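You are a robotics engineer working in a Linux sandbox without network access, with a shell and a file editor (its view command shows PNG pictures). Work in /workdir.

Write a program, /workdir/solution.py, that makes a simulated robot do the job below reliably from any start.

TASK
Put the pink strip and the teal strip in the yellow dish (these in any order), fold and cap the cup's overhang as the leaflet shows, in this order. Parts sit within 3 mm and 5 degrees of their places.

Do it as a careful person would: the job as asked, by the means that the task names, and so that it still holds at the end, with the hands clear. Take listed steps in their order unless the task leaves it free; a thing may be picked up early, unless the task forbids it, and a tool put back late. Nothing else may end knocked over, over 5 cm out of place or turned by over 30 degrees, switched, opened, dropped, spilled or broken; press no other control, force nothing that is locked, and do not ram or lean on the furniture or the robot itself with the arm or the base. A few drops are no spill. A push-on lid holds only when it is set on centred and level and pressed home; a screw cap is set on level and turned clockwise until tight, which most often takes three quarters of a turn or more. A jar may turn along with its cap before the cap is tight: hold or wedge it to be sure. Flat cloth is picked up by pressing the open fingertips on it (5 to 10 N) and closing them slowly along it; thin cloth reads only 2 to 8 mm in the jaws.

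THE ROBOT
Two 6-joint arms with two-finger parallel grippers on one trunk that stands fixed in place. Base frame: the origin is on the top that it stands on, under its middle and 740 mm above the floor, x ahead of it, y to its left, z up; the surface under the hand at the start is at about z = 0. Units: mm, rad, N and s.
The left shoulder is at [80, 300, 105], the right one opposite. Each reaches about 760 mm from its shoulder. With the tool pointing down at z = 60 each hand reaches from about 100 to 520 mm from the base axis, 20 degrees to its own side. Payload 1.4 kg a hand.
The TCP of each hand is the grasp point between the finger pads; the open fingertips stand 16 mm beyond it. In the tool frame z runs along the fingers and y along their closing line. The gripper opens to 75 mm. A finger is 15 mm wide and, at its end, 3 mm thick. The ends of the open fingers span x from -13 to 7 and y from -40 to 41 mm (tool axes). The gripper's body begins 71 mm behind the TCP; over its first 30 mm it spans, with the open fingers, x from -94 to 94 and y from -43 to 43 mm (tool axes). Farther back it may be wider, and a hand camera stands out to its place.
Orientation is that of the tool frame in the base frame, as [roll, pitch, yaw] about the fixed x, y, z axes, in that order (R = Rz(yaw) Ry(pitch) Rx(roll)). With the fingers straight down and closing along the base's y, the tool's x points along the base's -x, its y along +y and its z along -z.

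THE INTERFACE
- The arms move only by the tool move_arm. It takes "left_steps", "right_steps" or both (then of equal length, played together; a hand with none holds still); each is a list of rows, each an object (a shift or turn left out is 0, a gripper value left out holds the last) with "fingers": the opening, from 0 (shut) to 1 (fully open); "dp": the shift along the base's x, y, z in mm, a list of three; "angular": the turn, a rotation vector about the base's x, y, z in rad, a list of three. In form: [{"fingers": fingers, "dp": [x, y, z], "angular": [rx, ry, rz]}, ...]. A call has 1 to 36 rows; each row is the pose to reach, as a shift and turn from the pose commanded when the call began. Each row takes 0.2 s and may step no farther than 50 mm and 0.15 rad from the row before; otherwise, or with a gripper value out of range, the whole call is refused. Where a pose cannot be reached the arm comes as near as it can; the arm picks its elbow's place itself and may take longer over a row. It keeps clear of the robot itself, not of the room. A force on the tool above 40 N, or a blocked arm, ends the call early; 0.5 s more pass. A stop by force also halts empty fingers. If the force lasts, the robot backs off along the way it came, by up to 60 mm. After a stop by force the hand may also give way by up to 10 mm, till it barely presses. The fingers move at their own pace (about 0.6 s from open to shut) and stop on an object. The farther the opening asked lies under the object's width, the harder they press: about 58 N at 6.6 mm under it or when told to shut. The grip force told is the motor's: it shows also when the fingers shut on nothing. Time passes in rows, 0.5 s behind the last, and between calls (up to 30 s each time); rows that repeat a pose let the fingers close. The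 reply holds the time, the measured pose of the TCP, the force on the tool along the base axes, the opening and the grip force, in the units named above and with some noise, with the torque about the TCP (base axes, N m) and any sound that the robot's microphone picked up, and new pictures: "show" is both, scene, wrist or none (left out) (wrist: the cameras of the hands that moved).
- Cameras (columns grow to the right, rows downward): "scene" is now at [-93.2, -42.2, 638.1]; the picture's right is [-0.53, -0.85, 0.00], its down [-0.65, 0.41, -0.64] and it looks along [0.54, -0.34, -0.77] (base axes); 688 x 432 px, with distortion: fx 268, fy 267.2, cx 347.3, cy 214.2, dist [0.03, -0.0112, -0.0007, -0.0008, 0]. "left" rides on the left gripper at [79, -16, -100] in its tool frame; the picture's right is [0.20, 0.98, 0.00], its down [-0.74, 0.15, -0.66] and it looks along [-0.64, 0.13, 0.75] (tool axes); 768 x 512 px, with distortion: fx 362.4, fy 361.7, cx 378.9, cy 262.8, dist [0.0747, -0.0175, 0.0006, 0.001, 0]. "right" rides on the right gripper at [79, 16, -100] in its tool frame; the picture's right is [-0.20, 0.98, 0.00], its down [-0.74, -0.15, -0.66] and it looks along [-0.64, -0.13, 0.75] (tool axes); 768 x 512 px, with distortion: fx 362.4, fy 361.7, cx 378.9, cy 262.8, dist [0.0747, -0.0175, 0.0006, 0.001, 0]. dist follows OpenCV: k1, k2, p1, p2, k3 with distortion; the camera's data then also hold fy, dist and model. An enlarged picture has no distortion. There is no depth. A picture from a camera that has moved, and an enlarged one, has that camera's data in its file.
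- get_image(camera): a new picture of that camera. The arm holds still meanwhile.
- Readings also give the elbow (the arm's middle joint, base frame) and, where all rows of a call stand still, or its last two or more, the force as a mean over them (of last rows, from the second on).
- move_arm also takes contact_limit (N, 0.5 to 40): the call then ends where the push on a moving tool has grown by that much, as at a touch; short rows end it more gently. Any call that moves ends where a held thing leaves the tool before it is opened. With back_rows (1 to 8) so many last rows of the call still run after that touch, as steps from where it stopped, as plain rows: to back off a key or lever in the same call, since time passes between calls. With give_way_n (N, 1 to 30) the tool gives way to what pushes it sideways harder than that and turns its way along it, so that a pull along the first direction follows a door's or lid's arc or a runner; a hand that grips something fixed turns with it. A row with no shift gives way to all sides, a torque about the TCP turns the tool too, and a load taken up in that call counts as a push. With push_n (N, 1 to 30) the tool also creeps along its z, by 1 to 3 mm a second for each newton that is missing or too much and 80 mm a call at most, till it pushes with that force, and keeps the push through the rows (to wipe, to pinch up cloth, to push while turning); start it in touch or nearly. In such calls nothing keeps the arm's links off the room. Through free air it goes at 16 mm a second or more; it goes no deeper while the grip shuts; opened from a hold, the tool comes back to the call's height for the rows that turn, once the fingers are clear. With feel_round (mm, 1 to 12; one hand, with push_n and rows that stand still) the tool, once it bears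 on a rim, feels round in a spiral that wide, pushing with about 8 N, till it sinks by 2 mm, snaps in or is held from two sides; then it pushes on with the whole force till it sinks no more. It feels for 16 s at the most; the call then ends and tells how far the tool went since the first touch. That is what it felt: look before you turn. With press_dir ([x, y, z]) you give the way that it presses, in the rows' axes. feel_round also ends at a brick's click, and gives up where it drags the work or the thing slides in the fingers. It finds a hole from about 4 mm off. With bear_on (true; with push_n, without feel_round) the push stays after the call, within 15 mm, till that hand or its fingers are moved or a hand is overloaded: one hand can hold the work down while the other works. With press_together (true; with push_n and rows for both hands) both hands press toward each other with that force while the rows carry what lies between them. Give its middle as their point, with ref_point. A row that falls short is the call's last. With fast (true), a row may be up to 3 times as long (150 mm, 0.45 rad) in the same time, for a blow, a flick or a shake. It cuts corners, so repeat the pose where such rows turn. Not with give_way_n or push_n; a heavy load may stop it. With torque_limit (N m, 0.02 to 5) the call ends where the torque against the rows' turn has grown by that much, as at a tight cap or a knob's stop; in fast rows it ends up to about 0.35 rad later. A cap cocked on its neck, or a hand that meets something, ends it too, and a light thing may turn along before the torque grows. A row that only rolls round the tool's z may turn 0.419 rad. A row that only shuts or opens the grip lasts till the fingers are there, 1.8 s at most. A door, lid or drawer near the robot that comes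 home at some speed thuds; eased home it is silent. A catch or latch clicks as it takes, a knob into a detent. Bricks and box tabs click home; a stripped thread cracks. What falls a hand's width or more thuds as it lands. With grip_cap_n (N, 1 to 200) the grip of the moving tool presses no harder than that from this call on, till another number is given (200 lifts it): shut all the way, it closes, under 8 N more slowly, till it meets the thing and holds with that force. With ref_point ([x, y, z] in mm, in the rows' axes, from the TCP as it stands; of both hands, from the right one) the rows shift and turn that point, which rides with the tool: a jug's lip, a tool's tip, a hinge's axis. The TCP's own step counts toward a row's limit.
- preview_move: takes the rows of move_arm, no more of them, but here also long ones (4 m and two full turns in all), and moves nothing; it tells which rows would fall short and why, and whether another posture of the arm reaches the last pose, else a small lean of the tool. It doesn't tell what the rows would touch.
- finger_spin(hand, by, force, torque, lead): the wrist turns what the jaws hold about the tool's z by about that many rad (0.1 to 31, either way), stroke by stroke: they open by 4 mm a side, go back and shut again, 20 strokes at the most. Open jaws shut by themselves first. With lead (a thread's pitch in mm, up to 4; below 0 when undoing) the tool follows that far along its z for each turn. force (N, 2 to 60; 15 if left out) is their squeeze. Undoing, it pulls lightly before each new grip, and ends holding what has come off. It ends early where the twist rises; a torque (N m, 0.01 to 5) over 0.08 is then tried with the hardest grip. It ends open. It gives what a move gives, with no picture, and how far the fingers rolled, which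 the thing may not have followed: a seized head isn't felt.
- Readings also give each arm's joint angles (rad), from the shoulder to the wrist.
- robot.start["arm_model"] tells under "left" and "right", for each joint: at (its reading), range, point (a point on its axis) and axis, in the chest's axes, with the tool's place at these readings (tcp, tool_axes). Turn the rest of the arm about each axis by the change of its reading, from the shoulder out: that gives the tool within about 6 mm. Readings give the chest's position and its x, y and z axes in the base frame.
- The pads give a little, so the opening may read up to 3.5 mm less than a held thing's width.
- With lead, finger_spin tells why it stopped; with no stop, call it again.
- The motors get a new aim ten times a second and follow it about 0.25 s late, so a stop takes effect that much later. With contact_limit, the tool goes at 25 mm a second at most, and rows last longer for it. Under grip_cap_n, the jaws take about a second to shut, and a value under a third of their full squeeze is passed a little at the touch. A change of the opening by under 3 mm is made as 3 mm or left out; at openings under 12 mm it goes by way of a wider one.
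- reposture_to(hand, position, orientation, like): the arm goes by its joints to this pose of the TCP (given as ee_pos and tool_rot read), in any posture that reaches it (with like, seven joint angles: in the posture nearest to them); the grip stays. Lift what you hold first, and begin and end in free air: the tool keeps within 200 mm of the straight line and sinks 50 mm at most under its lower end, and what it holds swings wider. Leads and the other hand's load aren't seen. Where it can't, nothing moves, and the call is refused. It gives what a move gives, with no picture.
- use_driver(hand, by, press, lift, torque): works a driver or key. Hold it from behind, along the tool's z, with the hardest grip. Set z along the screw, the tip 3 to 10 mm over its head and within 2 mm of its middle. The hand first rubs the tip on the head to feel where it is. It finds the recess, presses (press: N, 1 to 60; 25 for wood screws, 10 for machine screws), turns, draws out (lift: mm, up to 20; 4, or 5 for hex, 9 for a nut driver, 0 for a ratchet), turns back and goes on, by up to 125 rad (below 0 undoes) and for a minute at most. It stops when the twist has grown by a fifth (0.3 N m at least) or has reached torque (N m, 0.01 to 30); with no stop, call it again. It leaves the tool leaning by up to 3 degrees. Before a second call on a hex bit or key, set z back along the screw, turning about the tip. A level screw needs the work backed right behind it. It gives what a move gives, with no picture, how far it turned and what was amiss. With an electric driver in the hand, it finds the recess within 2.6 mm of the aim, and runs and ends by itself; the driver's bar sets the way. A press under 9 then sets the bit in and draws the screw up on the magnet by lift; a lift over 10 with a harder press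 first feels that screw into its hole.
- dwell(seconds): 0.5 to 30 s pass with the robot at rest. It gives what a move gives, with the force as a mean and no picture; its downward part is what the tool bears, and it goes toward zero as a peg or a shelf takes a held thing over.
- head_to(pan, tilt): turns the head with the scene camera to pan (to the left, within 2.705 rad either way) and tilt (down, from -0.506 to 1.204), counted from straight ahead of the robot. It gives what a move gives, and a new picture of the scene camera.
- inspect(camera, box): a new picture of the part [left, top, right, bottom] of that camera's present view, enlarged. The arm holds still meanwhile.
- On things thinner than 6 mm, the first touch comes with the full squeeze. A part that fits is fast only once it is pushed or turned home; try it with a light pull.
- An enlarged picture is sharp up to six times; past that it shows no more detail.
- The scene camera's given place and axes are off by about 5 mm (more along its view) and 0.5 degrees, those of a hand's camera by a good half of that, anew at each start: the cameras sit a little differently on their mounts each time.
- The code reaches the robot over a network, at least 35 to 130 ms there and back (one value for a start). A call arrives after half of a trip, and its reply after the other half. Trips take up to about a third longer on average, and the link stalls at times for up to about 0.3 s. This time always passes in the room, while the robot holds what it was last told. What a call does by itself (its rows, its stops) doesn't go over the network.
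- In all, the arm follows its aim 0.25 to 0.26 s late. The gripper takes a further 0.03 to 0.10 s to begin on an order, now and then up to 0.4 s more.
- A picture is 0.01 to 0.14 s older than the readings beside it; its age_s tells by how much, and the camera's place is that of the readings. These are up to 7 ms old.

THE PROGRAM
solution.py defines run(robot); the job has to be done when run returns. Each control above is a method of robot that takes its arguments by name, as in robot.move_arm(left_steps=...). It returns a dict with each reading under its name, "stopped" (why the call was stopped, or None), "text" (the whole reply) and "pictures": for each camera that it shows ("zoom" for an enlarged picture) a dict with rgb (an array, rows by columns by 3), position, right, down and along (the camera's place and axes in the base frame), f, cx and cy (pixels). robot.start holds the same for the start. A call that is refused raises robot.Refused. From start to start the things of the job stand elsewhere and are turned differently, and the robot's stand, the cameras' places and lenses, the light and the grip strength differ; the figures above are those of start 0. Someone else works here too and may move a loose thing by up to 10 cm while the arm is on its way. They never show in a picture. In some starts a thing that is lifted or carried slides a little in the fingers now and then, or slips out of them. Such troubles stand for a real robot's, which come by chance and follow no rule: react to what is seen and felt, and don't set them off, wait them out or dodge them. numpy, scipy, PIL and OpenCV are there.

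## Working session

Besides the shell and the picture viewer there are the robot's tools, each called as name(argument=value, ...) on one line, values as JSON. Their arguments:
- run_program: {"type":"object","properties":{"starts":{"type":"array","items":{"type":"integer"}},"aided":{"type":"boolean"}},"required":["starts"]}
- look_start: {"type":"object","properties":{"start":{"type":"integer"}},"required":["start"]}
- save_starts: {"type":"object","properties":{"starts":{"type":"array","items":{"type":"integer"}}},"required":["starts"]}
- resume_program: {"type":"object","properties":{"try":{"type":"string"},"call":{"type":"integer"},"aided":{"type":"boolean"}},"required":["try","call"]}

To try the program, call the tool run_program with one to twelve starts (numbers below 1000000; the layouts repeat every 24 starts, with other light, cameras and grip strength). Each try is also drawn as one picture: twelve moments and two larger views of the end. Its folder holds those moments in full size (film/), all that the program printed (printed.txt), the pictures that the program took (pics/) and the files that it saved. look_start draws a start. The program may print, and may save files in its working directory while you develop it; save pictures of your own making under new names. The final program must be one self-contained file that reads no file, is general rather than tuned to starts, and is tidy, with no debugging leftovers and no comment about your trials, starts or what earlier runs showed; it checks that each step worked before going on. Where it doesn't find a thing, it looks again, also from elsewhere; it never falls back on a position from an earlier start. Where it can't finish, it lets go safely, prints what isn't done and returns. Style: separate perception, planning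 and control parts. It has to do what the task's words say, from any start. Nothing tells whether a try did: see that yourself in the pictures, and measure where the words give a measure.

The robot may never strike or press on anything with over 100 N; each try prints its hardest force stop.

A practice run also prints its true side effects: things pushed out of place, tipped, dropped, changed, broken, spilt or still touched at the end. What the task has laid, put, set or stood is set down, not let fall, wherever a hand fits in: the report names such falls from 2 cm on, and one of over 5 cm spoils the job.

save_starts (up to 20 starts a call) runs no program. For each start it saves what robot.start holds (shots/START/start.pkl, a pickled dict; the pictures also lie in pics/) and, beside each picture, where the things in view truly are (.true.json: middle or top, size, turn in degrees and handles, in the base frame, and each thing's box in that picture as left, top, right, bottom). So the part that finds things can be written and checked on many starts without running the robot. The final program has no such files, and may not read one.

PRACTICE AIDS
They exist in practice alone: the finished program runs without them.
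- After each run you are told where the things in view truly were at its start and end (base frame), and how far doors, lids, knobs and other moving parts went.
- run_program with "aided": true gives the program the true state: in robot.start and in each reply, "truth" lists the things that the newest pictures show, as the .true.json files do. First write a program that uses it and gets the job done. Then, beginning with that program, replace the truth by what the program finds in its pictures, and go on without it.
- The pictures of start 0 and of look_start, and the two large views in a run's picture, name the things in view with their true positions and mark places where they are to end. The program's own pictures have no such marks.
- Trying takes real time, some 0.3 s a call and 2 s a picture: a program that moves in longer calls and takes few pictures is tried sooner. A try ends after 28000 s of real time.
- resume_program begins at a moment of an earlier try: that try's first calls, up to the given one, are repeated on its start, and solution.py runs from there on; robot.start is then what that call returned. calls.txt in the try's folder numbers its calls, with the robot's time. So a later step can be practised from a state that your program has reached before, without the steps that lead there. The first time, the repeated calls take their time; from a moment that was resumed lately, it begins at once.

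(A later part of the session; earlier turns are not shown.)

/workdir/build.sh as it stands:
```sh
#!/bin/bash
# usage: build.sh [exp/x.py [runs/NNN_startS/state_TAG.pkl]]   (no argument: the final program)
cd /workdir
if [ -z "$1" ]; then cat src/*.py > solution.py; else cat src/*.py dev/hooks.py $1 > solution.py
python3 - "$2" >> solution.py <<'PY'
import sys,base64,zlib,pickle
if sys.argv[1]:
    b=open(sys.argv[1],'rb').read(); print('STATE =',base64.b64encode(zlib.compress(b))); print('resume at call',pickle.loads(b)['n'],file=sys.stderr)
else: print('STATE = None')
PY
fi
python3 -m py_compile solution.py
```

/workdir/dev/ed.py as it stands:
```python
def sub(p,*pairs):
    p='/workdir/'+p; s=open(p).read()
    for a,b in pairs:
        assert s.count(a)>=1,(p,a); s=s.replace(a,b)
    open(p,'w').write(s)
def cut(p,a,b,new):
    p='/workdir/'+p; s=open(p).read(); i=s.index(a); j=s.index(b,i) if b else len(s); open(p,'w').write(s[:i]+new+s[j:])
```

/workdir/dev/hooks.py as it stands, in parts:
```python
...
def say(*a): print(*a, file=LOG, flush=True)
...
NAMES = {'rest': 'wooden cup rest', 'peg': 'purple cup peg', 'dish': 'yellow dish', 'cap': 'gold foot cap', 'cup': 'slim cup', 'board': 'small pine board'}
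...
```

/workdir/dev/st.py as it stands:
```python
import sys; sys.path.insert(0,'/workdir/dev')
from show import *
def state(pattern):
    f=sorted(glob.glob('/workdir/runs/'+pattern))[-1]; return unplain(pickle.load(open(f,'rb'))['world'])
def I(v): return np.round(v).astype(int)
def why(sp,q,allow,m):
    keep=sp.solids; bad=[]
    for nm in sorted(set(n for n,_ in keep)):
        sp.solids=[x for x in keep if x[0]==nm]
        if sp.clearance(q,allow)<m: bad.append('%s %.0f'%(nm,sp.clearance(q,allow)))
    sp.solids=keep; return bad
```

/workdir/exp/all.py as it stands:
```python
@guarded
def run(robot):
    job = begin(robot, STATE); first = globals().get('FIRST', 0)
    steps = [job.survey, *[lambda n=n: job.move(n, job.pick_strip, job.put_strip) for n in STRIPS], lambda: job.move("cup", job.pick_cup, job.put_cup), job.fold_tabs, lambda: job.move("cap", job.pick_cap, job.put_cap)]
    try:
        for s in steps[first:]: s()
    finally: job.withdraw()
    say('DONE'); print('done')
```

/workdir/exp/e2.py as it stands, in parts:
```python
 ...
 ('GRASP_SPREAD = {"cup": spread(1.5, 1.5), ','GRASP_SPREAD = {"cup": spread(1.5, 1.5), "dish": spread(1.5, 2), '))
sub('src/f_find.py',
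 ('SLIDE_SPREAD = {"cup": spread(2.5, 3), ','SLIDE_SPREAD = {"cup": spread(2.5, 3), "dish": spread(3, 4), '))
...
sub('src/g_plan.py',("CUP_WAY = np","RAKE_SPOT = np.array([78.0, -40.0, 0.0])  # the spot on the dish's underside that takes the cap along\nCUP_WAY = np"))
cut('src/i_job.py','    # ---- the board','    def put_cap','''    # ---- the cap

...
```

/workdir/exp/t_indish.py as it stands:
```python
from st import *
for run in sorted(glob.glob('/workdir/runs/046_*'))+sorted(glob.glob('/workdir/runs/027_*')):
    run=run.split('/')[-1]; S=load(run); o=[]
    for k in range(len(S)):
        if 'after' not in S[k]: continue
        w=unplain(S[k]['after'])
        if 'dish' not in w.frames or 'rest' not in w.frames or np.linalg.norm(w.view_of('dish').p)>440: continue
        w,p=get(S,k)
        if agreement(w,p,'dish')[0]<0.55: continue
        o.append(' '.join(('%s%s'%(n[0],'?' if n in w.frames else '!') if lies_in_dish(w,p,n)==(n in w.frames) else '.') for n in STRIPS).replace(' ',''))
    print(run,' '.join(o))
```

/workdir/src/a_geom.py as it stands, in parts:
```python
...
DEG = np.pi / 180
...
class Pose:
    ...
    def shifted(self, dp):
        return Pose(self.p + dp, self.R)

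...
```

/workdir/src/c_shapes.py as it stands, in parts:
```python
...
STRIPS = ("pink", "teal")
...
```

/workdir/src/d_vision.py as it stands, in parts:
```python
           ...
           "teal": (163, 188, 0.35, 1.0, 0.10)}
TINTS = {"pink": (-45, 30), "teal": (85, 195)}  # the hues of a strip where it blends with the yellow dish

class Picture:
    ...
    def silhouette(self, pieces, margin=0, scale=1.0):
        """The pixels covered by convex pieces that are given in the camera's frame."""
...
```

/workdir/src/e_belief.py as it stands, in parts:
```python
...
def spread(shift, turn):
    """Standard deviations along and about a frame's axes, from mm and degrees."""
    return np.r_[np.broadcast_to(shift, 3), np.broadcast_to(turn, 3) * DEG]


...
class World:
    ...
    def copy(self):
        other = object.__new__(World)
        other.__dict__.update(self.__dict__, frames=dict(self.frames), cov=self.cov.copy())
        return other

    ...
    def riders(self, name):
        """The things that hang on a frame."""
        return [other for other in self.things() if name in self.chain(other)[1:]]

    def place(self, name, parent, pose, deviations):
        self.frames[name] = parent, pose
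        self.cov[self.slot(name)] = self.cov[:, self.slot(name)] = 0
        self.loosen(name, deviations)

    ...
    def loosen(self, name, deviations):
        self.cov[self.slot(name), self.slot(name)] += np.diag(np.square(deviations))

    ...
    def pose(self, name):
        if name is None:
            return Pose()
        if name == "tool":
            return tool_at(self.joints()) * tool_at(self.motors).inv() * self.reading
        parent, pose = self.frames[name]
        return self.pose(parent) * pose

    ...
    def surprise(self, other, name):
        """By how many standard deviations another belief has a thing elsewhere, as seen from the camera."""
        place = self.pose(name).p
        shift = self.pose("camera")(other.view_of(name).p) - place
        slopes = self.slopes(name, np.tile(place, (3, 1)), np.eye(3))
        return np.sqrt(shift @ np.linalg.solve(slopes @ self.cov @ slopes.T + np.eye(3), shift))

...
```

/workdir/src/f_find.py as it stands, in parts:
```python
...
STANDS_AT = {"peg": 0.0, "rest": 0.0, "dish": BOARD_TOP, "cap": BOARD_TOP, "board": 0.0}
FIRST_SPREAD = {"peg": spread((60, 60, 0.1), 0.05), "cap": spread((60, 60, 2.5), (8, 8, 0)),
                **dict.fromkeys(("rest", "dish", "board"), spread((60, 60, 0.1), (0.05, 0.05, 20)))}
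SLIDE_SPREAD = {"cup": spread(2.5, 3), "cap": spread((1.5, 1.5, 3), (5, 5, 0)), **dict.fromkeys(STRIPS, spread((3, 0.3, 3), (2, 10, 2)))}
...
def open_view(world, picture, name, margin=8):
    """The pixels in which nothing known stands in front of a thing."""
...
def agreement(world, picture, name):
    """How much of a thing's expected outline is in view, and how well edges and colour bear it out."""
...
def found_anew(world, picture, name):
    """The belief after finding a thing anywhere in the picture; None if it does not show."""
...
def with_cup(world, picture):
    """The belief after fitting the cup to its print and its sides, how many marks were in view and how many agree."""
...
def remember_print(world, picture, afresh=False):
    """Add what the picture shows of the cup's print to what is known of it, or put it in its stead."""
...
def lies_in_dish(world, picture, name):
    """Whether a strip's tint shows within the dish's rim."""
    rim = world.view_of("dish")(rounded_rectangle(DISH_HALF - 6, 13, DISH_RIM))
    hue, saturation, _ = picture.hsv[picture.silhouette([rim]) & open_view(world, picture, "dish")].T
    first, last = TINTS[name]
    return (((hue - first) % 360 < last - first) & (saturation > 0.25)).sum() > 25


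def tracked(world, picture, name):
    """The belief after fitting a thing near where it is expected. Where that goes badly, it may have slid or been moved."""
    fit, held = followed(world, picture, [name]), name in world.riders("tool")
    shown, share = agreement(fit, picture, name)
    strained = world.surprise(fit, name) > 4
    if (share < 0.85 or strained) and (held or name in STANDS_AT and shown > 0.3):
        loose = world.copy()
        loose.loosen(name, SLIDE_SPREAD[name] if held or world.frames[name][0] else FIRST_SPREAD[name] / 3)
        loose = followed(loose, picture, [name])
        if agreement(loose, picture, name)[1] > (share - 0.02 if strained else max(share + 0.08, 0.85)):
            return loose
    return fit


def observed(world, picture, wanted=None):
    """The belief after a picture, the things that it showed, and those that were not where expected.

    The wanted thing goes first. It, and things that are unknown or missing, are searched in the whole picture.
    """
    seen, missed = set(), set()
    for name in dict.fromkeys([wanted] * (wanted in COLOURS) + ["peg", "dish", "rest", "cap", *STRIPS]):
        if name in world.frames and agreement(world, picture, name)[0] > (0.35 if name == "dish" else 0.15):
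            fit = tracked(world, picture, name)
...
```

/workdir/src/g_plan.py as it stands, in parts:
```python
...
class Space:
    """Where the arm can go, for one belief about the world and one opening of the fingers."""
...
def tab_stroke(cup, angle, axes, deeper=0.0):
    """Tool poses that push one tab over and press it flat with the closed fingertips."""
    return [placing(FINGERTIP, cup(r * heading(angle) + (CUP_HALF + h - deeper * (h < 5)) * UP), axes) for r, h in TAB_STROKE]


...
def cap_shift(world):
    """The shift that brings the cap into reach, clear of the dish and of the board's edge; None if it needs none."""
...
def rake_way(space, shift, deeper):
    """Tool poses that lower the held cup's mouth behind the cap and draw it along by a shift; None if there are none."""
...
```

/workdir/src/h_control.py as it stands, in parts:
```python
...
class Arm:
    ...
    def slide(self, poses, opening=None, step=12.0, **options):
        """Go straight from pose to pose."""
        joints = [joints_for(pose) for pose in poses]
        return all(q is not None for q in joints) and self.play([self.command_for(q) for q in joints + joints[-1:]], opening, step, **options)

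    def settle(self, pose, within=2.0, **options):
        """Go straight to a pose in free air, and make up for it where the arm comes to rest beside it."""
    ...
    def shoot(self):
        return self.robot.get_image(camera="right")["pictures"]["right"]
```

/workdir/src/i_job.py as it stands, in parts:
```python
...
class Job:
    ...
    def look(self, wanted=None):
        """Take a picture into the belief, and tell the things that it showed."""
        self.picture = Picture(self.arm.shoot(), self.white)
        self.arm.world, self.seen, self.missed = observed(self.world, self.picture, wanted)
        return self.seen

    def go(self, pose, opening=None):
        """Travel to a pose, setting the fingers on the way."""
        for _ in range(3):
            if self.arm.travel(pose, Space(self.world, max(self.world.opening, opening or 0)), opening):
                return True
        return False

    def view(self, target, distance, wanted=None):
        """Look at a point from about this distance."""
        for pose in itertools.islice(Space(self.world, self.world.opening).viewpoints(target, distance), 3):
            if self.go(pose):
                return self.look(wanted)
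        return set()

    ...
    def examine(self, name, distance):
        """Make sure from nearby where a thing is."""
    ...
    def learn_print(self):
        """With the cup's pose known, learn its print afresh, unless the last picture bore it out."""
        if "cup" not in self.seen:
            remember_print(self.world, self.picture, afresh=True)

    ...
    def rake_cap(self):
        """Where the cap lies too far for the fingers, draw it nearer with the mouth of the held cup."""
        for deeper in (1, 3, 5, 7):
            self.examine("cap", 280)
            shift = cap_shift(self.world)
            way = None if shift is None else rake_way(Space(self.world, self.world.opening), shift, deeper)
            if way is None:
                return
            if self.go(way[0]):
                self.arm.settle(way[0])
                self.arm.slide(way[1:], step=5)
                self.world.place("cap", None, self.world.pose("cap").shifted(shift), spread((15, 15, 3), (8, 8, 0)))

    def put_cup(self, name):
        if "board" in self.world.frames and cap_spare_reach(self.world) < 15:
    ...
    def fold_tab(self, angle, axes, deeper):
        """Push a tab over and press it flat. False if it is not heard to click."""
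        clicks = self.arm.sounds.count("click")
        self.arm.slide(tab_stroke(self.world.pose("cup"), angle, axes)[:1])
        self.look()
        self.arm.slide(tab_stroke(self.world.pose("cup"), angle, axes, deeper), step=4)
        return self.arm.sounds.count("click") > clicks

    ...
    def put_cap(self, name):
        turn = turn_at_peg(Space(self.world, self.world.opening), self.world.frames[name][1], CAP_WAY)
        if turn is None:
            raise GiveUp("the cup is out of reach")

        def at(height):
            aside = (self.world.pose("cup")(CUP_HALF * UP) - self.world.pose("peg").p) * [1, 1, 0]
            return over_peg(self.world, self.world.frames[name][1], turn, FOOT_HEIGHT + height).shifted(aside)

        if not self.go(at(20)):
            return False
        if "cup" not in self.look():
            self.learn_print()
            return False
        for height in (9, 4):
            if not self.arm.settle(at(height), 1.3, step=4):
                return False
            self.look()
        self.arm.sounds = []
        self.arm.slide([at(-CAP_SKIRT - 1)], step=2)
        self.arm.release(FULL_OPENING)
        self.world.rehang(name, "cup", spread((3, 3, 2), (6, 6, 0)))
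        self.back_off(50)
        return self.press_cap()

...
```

```bash
cd /workdir && export PYTHONPATH=$PYTHONPATH:dev && cp -r src exp/src_ctx10a && python - <<'EOF'
from ed import *
sub('src/d_vision.py',('''TINTS = {"pink": (-45, 30), "teal": (85, 195)}  # the hues of a strip where it blends with the yellow dish''',
'''TINTS = {"pink": (-90, -10), "teal": (25, 150)}  # by how much a strip shifts the hue of the dish, even when seen edge-on'''))
sub('src/f_find.py',('''    hue, saturation, _ = picture.hsv[picture.silhouette([rim]) & open_view(world, picture, "dish")].T
    first, last = TINTS[name]
    return (((hue - first) % 360 < last - first) & (saturation > 0.25)).sum() > 25
''','''    hues = picture.hsv[picture.silhouette([rim]) & open_view(world, picture, "dish") & (picture.hsv[..., 1] > 0.25), 0]
    first, last = TINTS[name]
    return len(hues) > 0 and ((hues - np.median(hues) - first) % 360 < last - first).sum() > 15
'''),
('''    strained = world.surprise(fit, name) > 4
''','''    strained = world.surprise(fit, name) > (4 if held else 3)
'''))
cut('src/f_find.py','def observed(world','\0',None) if False else None
s=open('src/f_find.py').read(); i=s.index('def observed(world')
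s=s[:i]+'''def thing_observed(world, picture, name, wanted):
    """The belief after looking for a thing by its colour, and whether it showed: None if it was not expected in view.

    It is searched in the whole picture if it is unknown, missing or wanted.
    """
    showed = None
    if name in world.frames and agreement(world, picture, name)[0] > (0.35 if name == "dish" else 0.15):
        fit = tracked(world, picture, name)
        shown, share = agreement(fit, picture, name)
        if share > 0.65:
            return fit, True
        if shown > (0.22 if name == "rest" else 0.4):
            showed = False
    if (wanted or showed is False or name not in world.frames) and name in STANDS_AT and name not in world.riders("tool"):
        fit = found_anew(world, picture, name)
        if fit is not None:
            return fit, True
    return world, showed


def cup_observed(world, picture):
    """The belief after looking for the cup by its print, and whether it showed: None if it was not expected in view."""
    if "cup" not in world.frames:
        return world, None
    if "cup" in world.riders("tool"):
        world.loosen("cup", SLIDE_SPREAD["cup"])
    world, tried, agreeing = with_cup(world, picture)
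    if agreeing:
        remember_print(world, picture)
    return world, True if agreeing else False if tried > 12 else None


def observed(world, picture, wanted=None):
    """The belief after a picture, the things that it showed, and those that were not where expected. The wanted one goes first."""
    showed = {}
    for name in dict.fromkeys(filter(None, (wanted, "peg", "dish", "rest", "cap", *STRIPS, "cup"))):
        world, showed[name] = cup_observed(world, picture) if name == "cup" else thing_observed(world, picture, name, name == wanted)
    return world, {name for name in showed if showed[name]}, {name for name in showed if showed[name] is False}
'''
open('src/f_find.py','w').write(s)
sub('src/i_job.py',('''        self.arm.slide(tab_stroke(self.world.pose("cup"), angle, axes)[:1])
        self.look()
''','''        self.arm.slide(tab_stroke(self.world.pose("cup"), angle, axes)[:1])
        self.look("cup")
'''),('''        if "cup" not in self.look():
            self.learn_print()''','''        if "cup" not in self.look("cup"):
            self.learn_print()'''),
('''                return False
            self.look()
        self.arm.sounds = []''','''                return False
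            self.look("cup")
        self.arm.sounds = []'''),
('''spread((15, 15, 3), (8, 8, 0)))
''','''spread((15, 15, 3), (8, 8, 0)))
                self.world.loosen("dish", FIRST_SPREAD["dish"] / 4)
'''))
EOF
grep -n "cup.*seen\|seen.*cup\|missed" src/i_job.py; python exp/t_indish.py 2>&1 | tail -3
```

```text
24:        self.arm.world, self.seen, self.missed = observed(self.world, self.picture, wanted)
60:        if "cup" not in self.seen:
170:        if "dish" in self.missed or expected.gap(self.world.pose("dish"))[0] > 25 or place is None:
027_start60 .. .. .. ..
027_start62 .. .. p!t! p!t! p!t! p!t! ..
027_start63 .. .. p!t! p!t! p!t! p!t! p!t!
```

```bash
cd /workdir && export PYTHONPATH=$PYTHONPATH:dev && sed -i "s#sorted(glob.glob('/workdir/runs/027_\*'))#sorted(glob.glob('/workdir/runs/047_*'))#" exp/t_indish.py && python exp/t_indish.py 2>&1 | cut -c1-120; cat dev/replay.py | head -30
```

```text
046_start104 .. ..
046_start105 .. .. ..
046_start107 .. ..
046_start108 .. .. ..
046_start109 .. .. .. .. ..
046_start111 .. .. p!t! p!t! p!t! p!t! p!t!
046_start113 .. .. .. ..
046_start114 .. .. .. p!t! p!t!
046_start115 .. ..
046_start99 .. .. ..
047_start120 .. .. .. .. ..
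047_start121 .. .. .. ..
047_start122 .. .. .. .. .. p!.
047_start124 .. .. .. .. .. .. ..
047_start125 .. .. .. .. .. .. p!t! p!t! p!t! p!t! p!t! .. ..
047_start126 .. .. .. .. ..
047_start127 .. .. .. .. .. .t!
047_start132 .. .. .. ..
047_start137 .. .. .. ..
047_start138 .. .. .. ..
import sys; sys.path.insert(0,'/workdir/dev')
from pe import *
import time
def err(w,T):
    o=''
    for n in ('rest','peg','dish','cap'):
        if n in w.frames and NAMES[n] in T:
            p=w.pose(n); t=T[NAMES[n]]; o+=' %s %s'%(n,(p.p[:2]-t['centre'][:2]).round())
            if n in('rest','dish'): o+='%+.0f'%((np.arctan2(p.R[1,0],p.R[0,0])/DEG-t['yaw']+90)%180-90)
            if n=='cap': o+=' z%+.1f t%.0f/%d'%(p((0,0,6))[2]-t['centre'][2],np.arccos(p.R[2,2])/DEG,t['tilt'])
    return o
def replay(run,verbose=True):
    S=load(run); w=world0(S[0]); white=white_of(S[0]['shot'],w.pose('camera')); out=[]
    for k,s in enumerate(S):
        feed(w,s); pic=Picture(s['shot'],white); t=time.time()
        if k<2: w=with_fingertips(w,pic)
        w0=w; w,seen,missed=observed(w,pic)
        if verbose is True or verbose and (missed or k==len(S)-1 or set(w.things())-set(w0.things())): print(k,'%.1fs'%(time.time()-t),' '.join(sorted(seen)),'MISSED %s'%missed if missed else '','|',err(w,S[-1]['truth']),'| dq',w.error(w.motors)/DEG)
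        out.append((w.copy(),pic,seen,missed))
    return S,out
if __name__=='__main__':
    S,out=replay(sys.argv[1],True if len(sys.argv)<3 else 2)
    sheet('s.png',[draw(w,p) for w,p,_,_ in out])
```

```bash
cd /workdir && export PYTHONPATH=$PYTHONPATH:dev && cat > exp/rakez.py <<'EOF'
def _rake(self):
    for deeper in (1, 3, 5, 7):
        self.examine("cap", 280)
        shift = cap_shift(self.world)
        way = None if shift is None else rake_way(Space(self.world, self.world.opening), shift, deeper)
        if way is None:
            return
        if self.go(way[0]):
            self.arm.settle(way[0])
            def rep(tag, goal):
                w = self.world.copy(); self.arm.shoot(); c = w.pose("cup"); want = (goal * w.frames["cup"][1]).p
                t = TRUTH.get(NAMES["cup"]); say('RAKEZ', tag, 'belief-want', c.p - want, 'true-belief', None if t is None else np.array(t['centre']) - c.p, 'tilt', np.arccos(c.R[2, 2]) / DEG, t and t.get('tilt'))
            rep('up', way[0])
            self.arm.slide(way[1:2], step=5); rep('down', way[1])
            self.arm.slide(way[2:], step=5)
            self.world.place("cap", None, self.world.pose("cap").shifted(shift), spread((15, 15, 3), (8, 8, 0)))
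            self.world.loosen("dish", FIRST_SPREAD["dish"] / 4)
Job.rake_cap = _rake
EOF
cat exp/all.py >> exp/rakez.py; ./build.sh exp/rakez.py
```

```text
(no output)
```

run_program(starts=[4,12,16,23,10,14,21,22], aided=true)

```text
start 4: the program ran to its end; ended at 356 s after 151 calls; force stops 0; side effects: none; picture: runs/048_start4/film.png
truly, at the start (base frame, mm): pink strip middle [262.0, -187.0, 84.0], turned 0.0 degrees; dish top [748.0, -136.0, 12.0], turned 5.0 degrees; teal strip middle [266.0, -155.0, 82.0], turned -167.0 degrees; purple cup peg middle [507.0, -92.0, 91.0], turned 6.0 degrees; slim cup middle [258.0, -174.0, 50.0], turned -84.0 degrees; gold foot cap middle [734.0, -290.0, 14.0], turned -45.0 degrees; fourth vinyl tab middle [344.0, -155.0, 73.0], turned to -4.0 degrees (shut 90.0, open 0.0); leaflet middle [447.0, 119.0, 133.0], turned -3.0 degrees; wooden cup rest middle [263.0, -174.0, 23.0], turned 6.0 degrees; small pine board middle [753.0, -182.0, 4.0], turned 5.0 degrees; yellow dish middle [748.0, -136.0, 23.0], turned 5.0 degrees
truly, at the end (base frame, mm): pink strip middle [727.0, -150.0, 15.0], turned -34.0 degrees; dish top [748.0, -136.0, 12.0], turned 5.0 degrees; teal strip middle [719.0, -140.0, 27.0], turned 51.0 degrees; purple cup peg middle [437.0, -91.0, 91.0], turned 5.0 degrees; slim cup middle [438.0, -91.0, 113.0], turned -62.0 degrees; gold foot cap middle [438.0, -91.0, 195.0], turned -18.0 degrees; leaflet middle [447.0, 119.0, 133.0], turned -3.0 degrees; wooden cup rest middle [264.0, -174.0, 23.0], turned 6.0 degrees
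truly, parts that move: fourth vinyl tab turns from 90 (shut) to 0 (open) degrees: -4 at the start, -4 to 90 on the way, 89.9 at the end; fifth vinyl tab turns from 90 (shut) to 0 (open) degrees: -4 at the start, -4 to 90 on the way, 90 at the end; sixth vinyl tab turns from 90 (shut) to 0 (open) degrees: -4 at the start, -4 to 90 on the way, 90 at the end; third vinyl tab turns from 90 (shut) to 0 (open) degrees: -4 at the start, -4 to 90 on the way, 90 at the end; seventh vinyl tab turns from 90 (shut) to 0 (open) degrees: -4 at the start, -4 to 90 on the way, 90 at the end; second vinyl tab turns from 90 (shut) to 0 (open) degrees: -4 at the start, -4 to 90 on the way, 90 at the end; first vinyl tab turns from 90 (shut) to 0 (open) degrees: -4 at the start, -4 to 90 on the way, 90 at the end; eighth vinyl tab turns from 90 (shut) to 0 (open) degrees: -4 at the start, -4 to 90 on the way, 90 at the end
done

start 12: the program ran to its end; ended at 370 s after 157 calls; force stops 0; side effects: none; picture: runs/048_start12/film.png
truly, at the start (base frame, mm): pink strip middle [266.0, -208.0, 84.0], turned -20.0 degrees; dish top [675.0, -120.0, 12.0], turned 12.0 degrees; teal strip middle [281.0, -179.0, 82.0], turned 174.0 degrees; purple cup peg middle [475.0, -161.0, 91.0], turned -93.0 degrees; slim cup middle [267.0, -195.0, 50.0], turned -103.0 degrees; gold foot cap middle [755.0, -275.0, 14.0], turned 90.0 degrees; fifth vinyl tab middle [350.0, -224.0, 73.0], turned to -4.0 degrees (shut 90.0, open 0.0); sixth vinyl tab middle [347.0, -237.0, 60.0], turned to -4.0 degrees (shut 90.0, open 0.0); fourth vinyl tab middle [354.0, -205.0, 73.0], turned to -4.0 degrees (shut 90.0, open 0.0); seventh vinyl tab middle [347.0, -237.0, 41.0], turned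 to -4.0 degrees (shut 90.0, open 0.0); third vinyl tab middle [357.0, -192.0, 60.0], turned to -4.0 degrees (shut 90.0, open 0.0); eighth vinyl tab middle [350.0, -224.0, 27.0], turned to -4.0 degrees (shut 90.0, open 0.0); second vinyl tab middle [357.0, -192.0, 41.0], turned to -4.0 degrees (shut 90.0, open 0.0); first vinyl tab middle [354.0, -205.0, 27.0], turned to -4.0 degrees (shut 90.0, open 0.0); wooden cup rest middle [272.0, -196.0, 23.0], turned -13.0 degrees; leaflet middle [585.0, 144.0, 133.0], turned -15.0 degrees
truly, at the end (base frame, mm): pink strip middle [694.0, -97.0, 15.0], turned -27.0 degrees; dish top [672.0, -115.0, 12.0], turned 13.0 degrees; teal strip middle [656.0, -119.0, 26.0], turned 49.0 degrees; purple cup peg middle [475.0, -161.0, 91.0], turned -93.0 degrees; slim cup middle [475.0, -160.0, 113.0], turned -71.0 degrees; gold foot cap middle [475.0, -160.0, 195.0], turned 106.0 degrees; leaflet middle [585.0, 144.0, 133.0], turned -15.0 degrees; wooden cup rest middle [272.0, -196.0, 23.0], turned -13.0 degrees
truly, parts that move: fifth vinyl tab turns from 90 (shut) to 0 (open) degrees: -4 at the start, -4 to 90 on the way, 89.9 at the end; sixth vinyl tab turns from 90 (shut) to 0 (open) degrees: -4 at the start, -4 to 90 on the way, 90 at the end; fourth vinyl tab turns from 90 (shut) to 0 (open) degrees: -4 at the start, -4 to 90 on the way, 90 at the end; seventh vinyl tab turns from 90 (shut) to 0 (open) degrees: -4 at the start, -4 to 90 on the way, 90 at the end; third vinyl tab turns from 90 (shut) to 0 (open) degrees: -4 at the start, -4 to 90 on the way, 90 at the end; eighth vinyl tab turns from 90 (shut) to 0 (open) degrees: -4 at the start, -4 to 90 on the way, 90 at the end; second vinyl tab turns from 90 (shut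) to 0 (open) degrees: -4 at the start, -4 to 90 on the way, 90 at the end; first vinyl tab turns from 90 (shut) to 0 (open) degrees: -4 at the start, -4 to 90 on the way, 90 at the end
done

start 16: the program ran to its end; ended at 350 s after 147 calls; force stops 0; side effects: none; picture: runs/048_start16/film.png
truly, at the start (base frame, mm): pink strip middle [232.0, -188.0, 84.0], turned -3.0 degrees; dish top [697.0, -123.0, 12.0], turned -9.0 degrees; teal strip middle [237.0, -156.0, 82.0], turned -169.0 degrees; purple cup peg middle [470.0, -139.0, 91.0], turned 24.0 degrees; slim cup middle [228.0, -175.0, 50.0], turned -86.0 degrees; gold foot cap middle [755.0, -263.0, 14.0], turned -9.0 degrees; sixth vinyl tab middle [317.0, -192.0, 60.0], turned to -4.0 degrees (shut 90.0, open 0.0); fifth vinyl tab middle [317.0, -178.0, 73.0], turned to -4.0 degrees (shut 90.0, open 0.0); fourth vinyl tab middle [315.0, -159.0, 73.0], turned to -4.0 degrees (shut 90.0, open 0.0); eighth vinyl tab middle [317.0, -178.0, 27.0], turned to -4.0 degrees (shut 90.0, open 0.0); leaflet middle [428.0, 138.0, 133.0], turned 10.0 degrees; first vinyl tab middle [315.0, -159.0, 27.0], turned to -4.0 degrees (shut 90.0, open 0.0); second vinyl tab middle [314.0, -146.0, 41.0], turned to -4.0 degrees (shut 90.0, open 0.0); wooden cup rest middle [234.0, -175.0, 23.0], turned 4.0 degrees; small pine board middle [690.0, -168.0, 4.0], turned -9.0 degrees; yellow dish middle [697.0, -123.0, 23.0], turned -9.0 degrees
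truly, at the end (base frame, mm): pink strip middle [702.0, -109.0, 15.0], turned -13.0 degrees; dish top [697.0, -123.0, 12.0], turned -9.0 degrees; teal strip middle [674.0, -117.0, 25.0], turned 132.0 degrees; purple cup peg middle [470.0, -139.0, 91.0], turned 24.0 degrees; slim cup middle [470.0, -138.0, 113.0], turned -67.0 degrees; gold foot cap middle [470.0, -138.0, 195.0], turned 8.0 degrees; leaflet middle [428.0, 138.0, 133.0], turned 10.0 degrees; wooden cup rest middle [234.0, -175.0, 23.0], turned 4.0 degrees
truly, parts that move: sixth vinyl tab turns from 90 (shut) to 0 (open) degrees: -4 at the start, -4 to 90 on the way, 90 at the end; fifth vinyl tab turns from 90 (shut) to 0 (open) degrees: -4 at the start, -4 to 90 on the way, 90 at the end; fourth vinyl tab turns from 90 (shut) to 0 (open) degrees: -4 at the start, -4 to 90 on the way, 89.9 at the end; eighth vinyl tab turns from 90 (shut) to 0 (open) degrees: -4 at the start, -4 to 90 on the way, 90 at the end; first vinyl tab turns from 90 (shut) to 0 (open) degrees: -4 at the start, -4 to 90 on the way, 90 at the end; second vinyl tab turns from 90 (shut) to 0 (open) degrees: -4 at the start, -4 to 90 on the way, 90 at the end; third vinyl tab turns from 90 (shut) to 0 (open) degrees: -4 at the start, -4 to 90 on the way, 90 at the end; seventh vinyl tab turns from 90 (shut) to 0 (open) degrees: -4 at the start, -4 to 90 on the way, 90 at the end
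done

start 23: the program ran to its end; ended at 361 s after 149 calls; force stops 0; side effects: none; picture: runs/048_start23/film.png
truly, at the start (base frame, mm): pink strip middle [228.0, -177.0, 84.0], turned 3.0 degrees; dish top [756.0, -115.0, 12.0], turned -22.0 degrees; teal strip middle [230.0, -145.0, 82.0], turned -164.0 degrees; purple cup peg middle [483.0, -79.0, 91.0], turned 5.0 degrees; slim cup middle [223.0, -165.0, 50.0], turned -80.0 degrees; gold foot cap middle [749.0, -277.0, 14.0], turned -71.0 degrees; leaflet middle [458.0, 157.0, 133.0], turned 12.0 degrees; fifth vinyl tab middle [312.0, -159.0, 73.0], turned to -4.0 degrees (shut 90.0, open 0.0); fourth vinyl tab middle [308.0, -140.0, 73.0], turned to -4.0 degrees (shut 90.0, open 0.0); eighth vinyl tab middle [312.0, -159.0, 27.0], turned to -4.0 degrees (shut 90.0, open 0.0); first vinyl tab middle [308.0, -140.0, 27.0], turned to -4.0 degrees (shut 90.0, open 0.0); wooden cup rest middle [229.0, -164.0, 23.0], turned 10.0 degrees; small pine board middle [739.0, -158.0, 4.0], turned -22.0 degrees; yellow dish middle [756.0, -115.0, 23.0], turned -22.0 degrees
truly, at the end (base frame, mm): pink strip middle [747.0, -145.0, 15.0], turned -36.0 degrees; dish top [756.0, -115.0, 12.0], turned -22.0 degrees; teal strip middle [735.0, -103.0, 26.0], turned 113.0 degrees; purple cup peg middle [483.0, -79.0, 91.0], turned 5.0 degrees; slim cup middle [484.0, -79.0, 113.0], turned -63.0 degrees; gold foot cap middle [484.0, -78.0, 196.0], turned -45.0 degrees; leaflet middle [458.0, 157.0, 133.0], turned 12.0 degrees; wooden cup rest middle [229.0, -163.0, 23.0], turned 10.0 degrees
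truly, parts that move: fifth vinyl tab turns from 90 (shut) to 0 (open) degrees: -4 at the start, -4 to 90 on the way, 90 at the end; fourth vinyl tab turns from 90 (shut) to 0 (open) degrees: -4 at the start, -4 to 90 on the way, 90 at the end; eighth vinyl tab turns from 90 (shut) to 0 (open) degrees: -4 at the start, -4 to 90 on the way, 90 at the end; first vinyl tab turns from 90 (shut) to 0 (open) degrees: -4 at the start, -4 to 90 on the way, 90 at the end; sixth vinyl tab turns from 90 (shut) to 0 (open) degrees: -4 at the start, -4 to 90 on the way, 90 at the end; third vinyl tab turns from 90 (shut) to 0 (open) degrees: -4 at the start, -4 to 90 on the way, 90 at the end; seventh vinyl tab turns from 90 (shut) to 0 (open) degrees: -4 at the start, -4 to 90 on the way, 90 at the end; second vinyl tab turns from 90 (shut) to 0 (open) degrees: -4 at the start, -4 to 90 on the way, 90 at the end
done

start 10: the program ran to its end; ended at 331 s after 141 calls; force stops 0; side effects: none; picture: runs/048_start10/film.png
truly, at the start (base frame, mm): pink strip middle [191.0, -161.0, 84.0], turned -15.0 degrees; dish top [655.0, -109.0, 12.0], turned 8.0 degrees; teal strip middle [203.0, -132.0, 82.0], turned 178.0 degrees; purple cup peg middle [428.0, -164.0, 91.0], turned -148.0 degrees; slim cup middle [190.0, -148.0, 50.0], turned -98.0 degrees; gold foot cap middle [616.0, -254.0, 14.0], turned 37.0 degrees; leaflet middle [391.0, 138.0, 133.0], turned 8.0 degrees; fifth vinyl tab middle [276.0, -170.0, 73.0], turned to -4.0 degrees (shut 90.0, open 0.0); fourth vinyl tab middle [279.0, -151.0, 73.0], turned to -4.0 degrees (shut 90.0, open 0.0); wooden cup rest middle [196.0, -149.0, 23.0], turned -8.0 degrees; small pine board middle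 [661.0, -155.0, 4.0], turned 8.0 degrees; yellow dish middle [655.0, -109.0, 23.0], turned 8.0 degrees
truly, at the end (base frame, mm): pink strip middle [679.0, -93.0, 15.0], turned -32.0 degrees; dish top [655.0, -109.0, 12.0], turned 8.0 degrees; teal strip middle [641.0, -114.0, 26.0], turned 42.0 degrees; purple cup peg middle [428.0, -164.0, 91.0], turned -148.0 degrees; slim cup middle [428.0, -164.0, 113.0], turned -70.0 degrees; gold foot cap middle [428.0, -164.0, 195.0], turned 55.0 degrees; leaflet middle [391.0, 138.0, 133.0], turned 8.0 degrees; wooden cup rest middle [195.0, -150.0, 23.0], turned -8.0 degrees
truly, parts that move: fifth vinyl tab turns from 90 (shut) to 0 (open) degrees: -4 at the start, -4 to 90 on the way, 90 at the end; fourth vinyl tab turns from 90 (shut) to 0 (open) degrees: -4 at the start, -4 to 90 on the way, 90 at the end; sixth vinyl tab turns from 90 (shut) to 0 (open) degrees: -4 at the start, -4 to 90 on the way, 90 at the end; third vinyl tab turns from 90 (shut) to 0 (open) degrees: -4 at the start, -4 to 90 on the way, 90 at the end; seventh vinyl tab turns from 90 (shut) to 0 (open) degrees: -4 at the start, -4 to 90 on the way, 90 at the end; eighth vinyl tab turns from 90 (shut) to 0 (open) degrees: -4 at the start, -4 to 90 on the way, 90 at the end; second vinyl tab turns from 90 (shut) to 0 (open) degrees: -4 at the start, -4 to 90 on the way, 90 at the end; first vinyl tab turns from 90 (shut) to 0 (open) degrees: -4 at the start, -4 to 90 on the way, 90 at the end
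done

start 14: the program ran to its end; ended at 326 s after 199 calls; force stops 0; side effects: af teal was dropped, not set down; teal strip was let fall 6 cm into its place; picture: runs/048_start14/film.png
truly, at the start (base frame, mm): pink strip middle [206.0, -190.0, 84.0], turned -19.0 degrees; dish top [750.0, -134.0, 12.0], turned -22.0 degrees; teal strip middle [220.0, -162.0, 82.0], turned 175.0 degrees; purple cup peg middle [470.0, -142.0, 91.0], turned -60.0 degrees; slim cup middle [206.0, -177.0, 50.0], turned -102.0 degrees; gold foot cap middle [650.0, -227.0, 14.0], turned -7.0 degrees; fifth vinyl tab middle [290.0, -205.0, 73.0], turned to -4.0 degrees (shut 90.0, open 0.0); fourth vinyl tab middle [294.0, -186.0, 73.0], turned to -4.0 degrees (shut 90.0, open 0.0); leaflet middle [508.0, 162.0, 133.0], turned 8.0 degrees; wooden cup rest middle [211.0, -178.0, 23.0], turned -12.0 degrees; small pine board middle [733.0, -176.0, 4.0], turned -22.0 degrees; yellow dish middle [750.0, -134.0, 23.0], turned -22.0 degrees
truly, at the end (base frame, mm): pink strip middle [745.0, -152.0, 15.0], turned -50.0 degrees; dish top [750.0, -134.0, 12.0], turned -22.0 degrees; teal strip middle [218.0, -105.0, 14.0], turned -163.0 degrees; purple cup peg middle [470.0, -142.0, 91.0], turned -60.0 degrees; slim cup middle [205.0, -177.0, 50.0], turned -102.0 degrees; gold foot cap middle [650.0, -227.0, 14.0], turned -7.0 degrees; leaflet middle [508.0, 162.0, 133.0], turned 8.0 degrees; fifth vinyl tab middle [290.0, -201.0, 74.0], turned to -4.0 degrees (shut 90.0, open 0.0); fourth vinyl tab middle [294.0, -182.0, 71.0], turned to -4.0 degrees (shut 90.0, open 0.0); sixth vinyl tab middle [286.0, -216.0, 63.0], turned to -4.0 degrees (shut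 90.0, open 0.0); third vinyl tab middle [296.0, -171.0, 55.0], turned to -4.0 degrees (shut 90.0, open 0.0); seventh vinyl tab middle [286.0, -219.0, 44.0], turned to -4.0 degrees (shut 90.0, open 0.0); second vinyl tab middle [295.0, -175.0, 36.0], turned to -4.0 degrees (shut 90.0, open 0.0); eighth vinyl tab middle [288.0, -208.0, 28.0], turned to -4.0 degrees (shut 90.0, open 0.0); first vinyl tab middle [292.0, -190.0, 25.0], turned to -4.0 degrees (shut 90.0, open 0.0); wooden cup rest middle [211.0, -178.0, 23.0], turned -12.0 degrees
truly, parts that move: fifth vinyl tab turns from 90 (shut) to 0 (open) degrees: -4 at the start, -4 to -4 on the way, -4 at the end; fourth vinyl tab turns from 90 (shut) to 0 (open) degrees: -4 at the start, -4 to -4 on the way, -4 at the end; third vinyl tab turns from 90 (shut) to 0 (open) degrees: -4 at the start, -4 to -4 on the way, -4 at the end; sixth vinyl tab turns from 90 (shut) to 0 (open) degrees: -4 at the start, -4 to -4 on the way, -4 at the end; seventh vinyl tab turns from 90 (shut) to 0 (open) degrees: -4 at the start, -4 to -4 on the way, -4 at the end; eighth vinyl tab turns from 90 (shut) to 0 (open) degrees: -4 at the start, -4 to -4 on the way, -4 at the end; first vinyl tab turns from 90 (shut) to 0 (open) degrees: -4 at the start, -4 to -4 on the way, -4 at the end; second vinyl tab turns from 90 (shut) to 0 (open) degrees: -4 at the start, -4 to -4 on the way, -4 at the end
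Not done: the teal could not be put in its place

start 21: the program ran to its end; ended at 332 s after 139 calls; force stops 0; side effects: none; picture: runs/048_start21/film.png
truly, at the start (base frame, mm): pink strip middle [258.0, -209.0, 84.0], turned -44.0 degrees; purple cup peg middle [518.0, -70.0, 91.0], turned -21.0 degrees; slim cup middle [264.0, -197.0, 50.0], turned -127.0 degrees; gold foot cap middle [684.0, -246.0, 14.0], turned 158.0 degrees; leaflet middle [480.0, 143.0, 133.0], turned 5.0 degrees; wooden cup rest middle [268.0, -200.0, 23.0], turned -37.0 degrees; small pine board middle [766.0, -183.0, 4.0], turned -28.0 degrees; yellow dish middle [788.0, -142.0, 23.0], turned -28.0 degrees
truly, at the end (base frame, mm): pink strip middle [765.0, -172.0, 15.0], turned -34.0 degrees; dish top [788.0, -142.0, 12.0], turned -28.0 degrees; teal strip middle [759.0, -119.0, 26.0], turned 103.0 degrees; purple cup peg middle [518.0, -70.0, 91.0], turned -21.0 degrees; slim cup middle [518.0, -70.0, 113.0], turned -64.0 degrees; gold foot cap middle [518.0, -70.0, 195.0], turned 178.0 degrees; leaflet middle [480.0, 143.0, 133.0], turned 5.0 degrees; wooden cup rest middle [268.0, -200.0, 23.0], turned -37.0 degrees
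truly, parts that move: fourth vinyl tab turns from 90 (shut) to 0 (open) degrees: -4 at the start, -4 to 90 on the way, 90 at the end; fifth vinyl tab turns from 90 (shut) to 0 (open) degrees: -4 at the start, -4 to 90 on the way, 90 at the end; third vinyl tab turns from 90 (shut) to 0 (open) degrees: -4 at the start, -4 to 90 on the way, 90 at the end; sixth vinyl tab turns from 90 (shut) to 0 (open) degrees: -4 at the start, -4 to 90 on the way, 90 at the end; seventh vinyl tab turns from 90 (shut) to 0 (open) degrees: -4 at the start, -4 to 90 on the way, 90 at the end; second vinyl tab turns from 90 (shut) to 0 (open) degrees: -4 at the start, -4 to 90 on the way, 90 at the end; first vinyl tab turns from 90 (shut) to 0 (open) degrees: -4 at the start, -4 to 90 on the way, 90 at the end; eighth vinyl tab turns from 90 (shut) to 0 (open) degrees: -4 at the start, -4 to 90 on the way, 90 at the end
done

start 22: the program ran to its end; ended at 332 s after 191 calls; force stops 0; side effects: none; picture: runs/048_start22/film.png
truly, at the start (base frame, mm): pink strip middle [228.0, -192.0, 84.0], turned -20.0 degrees; dish top [724.0, -127.0, 12.0], turned -13.0 degrees; teal strip middle [243.0, -164.0, 82.0], turned 173.0 degrees; purple cup peg middle [483.0, -107.0, 91.0], turned -4.0 degrees; slim cup middle [229.0, -179.0, 50.0], turned -104.0 degrees; gold foot cap middle [698.0, -280.0, 14.0], turned 135.0 degrees; fifth vinyl tab middle [312.0, -209.0, 73.0], turned to -4.0 degrees (shut 90.0, open 0.0); sixth vinyl tab middle [309.0, -223.0, 60.0], turned to -4.0 degrees (shut 90.0, open 0.0); leaflet middle [409.0, 116.0, 133.0], turned -9.0 degrees; wooden cup rest middle [234.0, -180.0, 23.0], turned -14.0 degrees; small pine board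 middle [714.0, -172.0, 4.0], turned -13.0 degrees; yellow dish middle [724.0, -127.0, 23.0], turned -13.0 degrees
truly, at the end (base frame, mm): pink strip middle [735.0, -126.0, 15.0], turned -38.0 degrees; dish top [724.0, -127.0, 12.0], turned -13.0 degrees; teal strip middle [239.0, -107.0, 3.0], turned 153.0 degrees; purple cup peg middle [340.0, -148.0, 41.0], turned 154.0 degrees; slim cup middle [222.0, -178.0, 50.0], turned -104.0 degrees; gold foot cap middle [698.0, -280.0, 14.0], turned 135.0 degrees; leaflet middle [409.0, 116.0, 133.0], turned -9.0 degrees; fifth vinyl tab middle [306.0, -203.0, 75.0], turned to -4.0 degrees (shut 90.0, open 0.0); fourth vinyl tab middle [310.0, -185.0, 69.0], turned to 13.1 degrees (shut 90.0, open 0.0); third vinyl tab middle [313.0, -175.0, 54.0], turned to -4.0 degrees (shut 90.0, open 0.0); wooden cup rest middle [233.0, -181.0, 23.0], turned -14.0 degrees
truly, parts that move: fifth vinyl tab turns from 90 (shut) to 0 (open) degrees: -4 at the start, -4 to -4 on the way, -4 at the end; sixth vinyl tab turns from 90 (shut) to 0 (open) degrees: -4 at the start, -4 to -4 on the way, -4 at the end; fourth vinyl tab turns from 90 (shut) to 0 (open) degrees: -4 at the start, -4 to 13.1 on the way, 13.1 at the end; third vinyl tab turns from 90 (shut) to 0 (open) degrees: -4 at the start, -4 to -4 on the way, -4 at the end; seventh vinyl tab turns from 90 (shut) to 0 (open) degrees: -4 at the start, -4 to -4 on the way, -4 at the end; eighth vinyl tab turns from 90 (shut) to 0 (open) degrees: -4 at the start, -4 to -4 on the way, -4 at the end; first vinyl tab turns from 90 (shut) to 0 (open) degrees: -4 at the start, -4 to -4 on the way, -4 at the end
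Not done: the teal could not be put in its place
```

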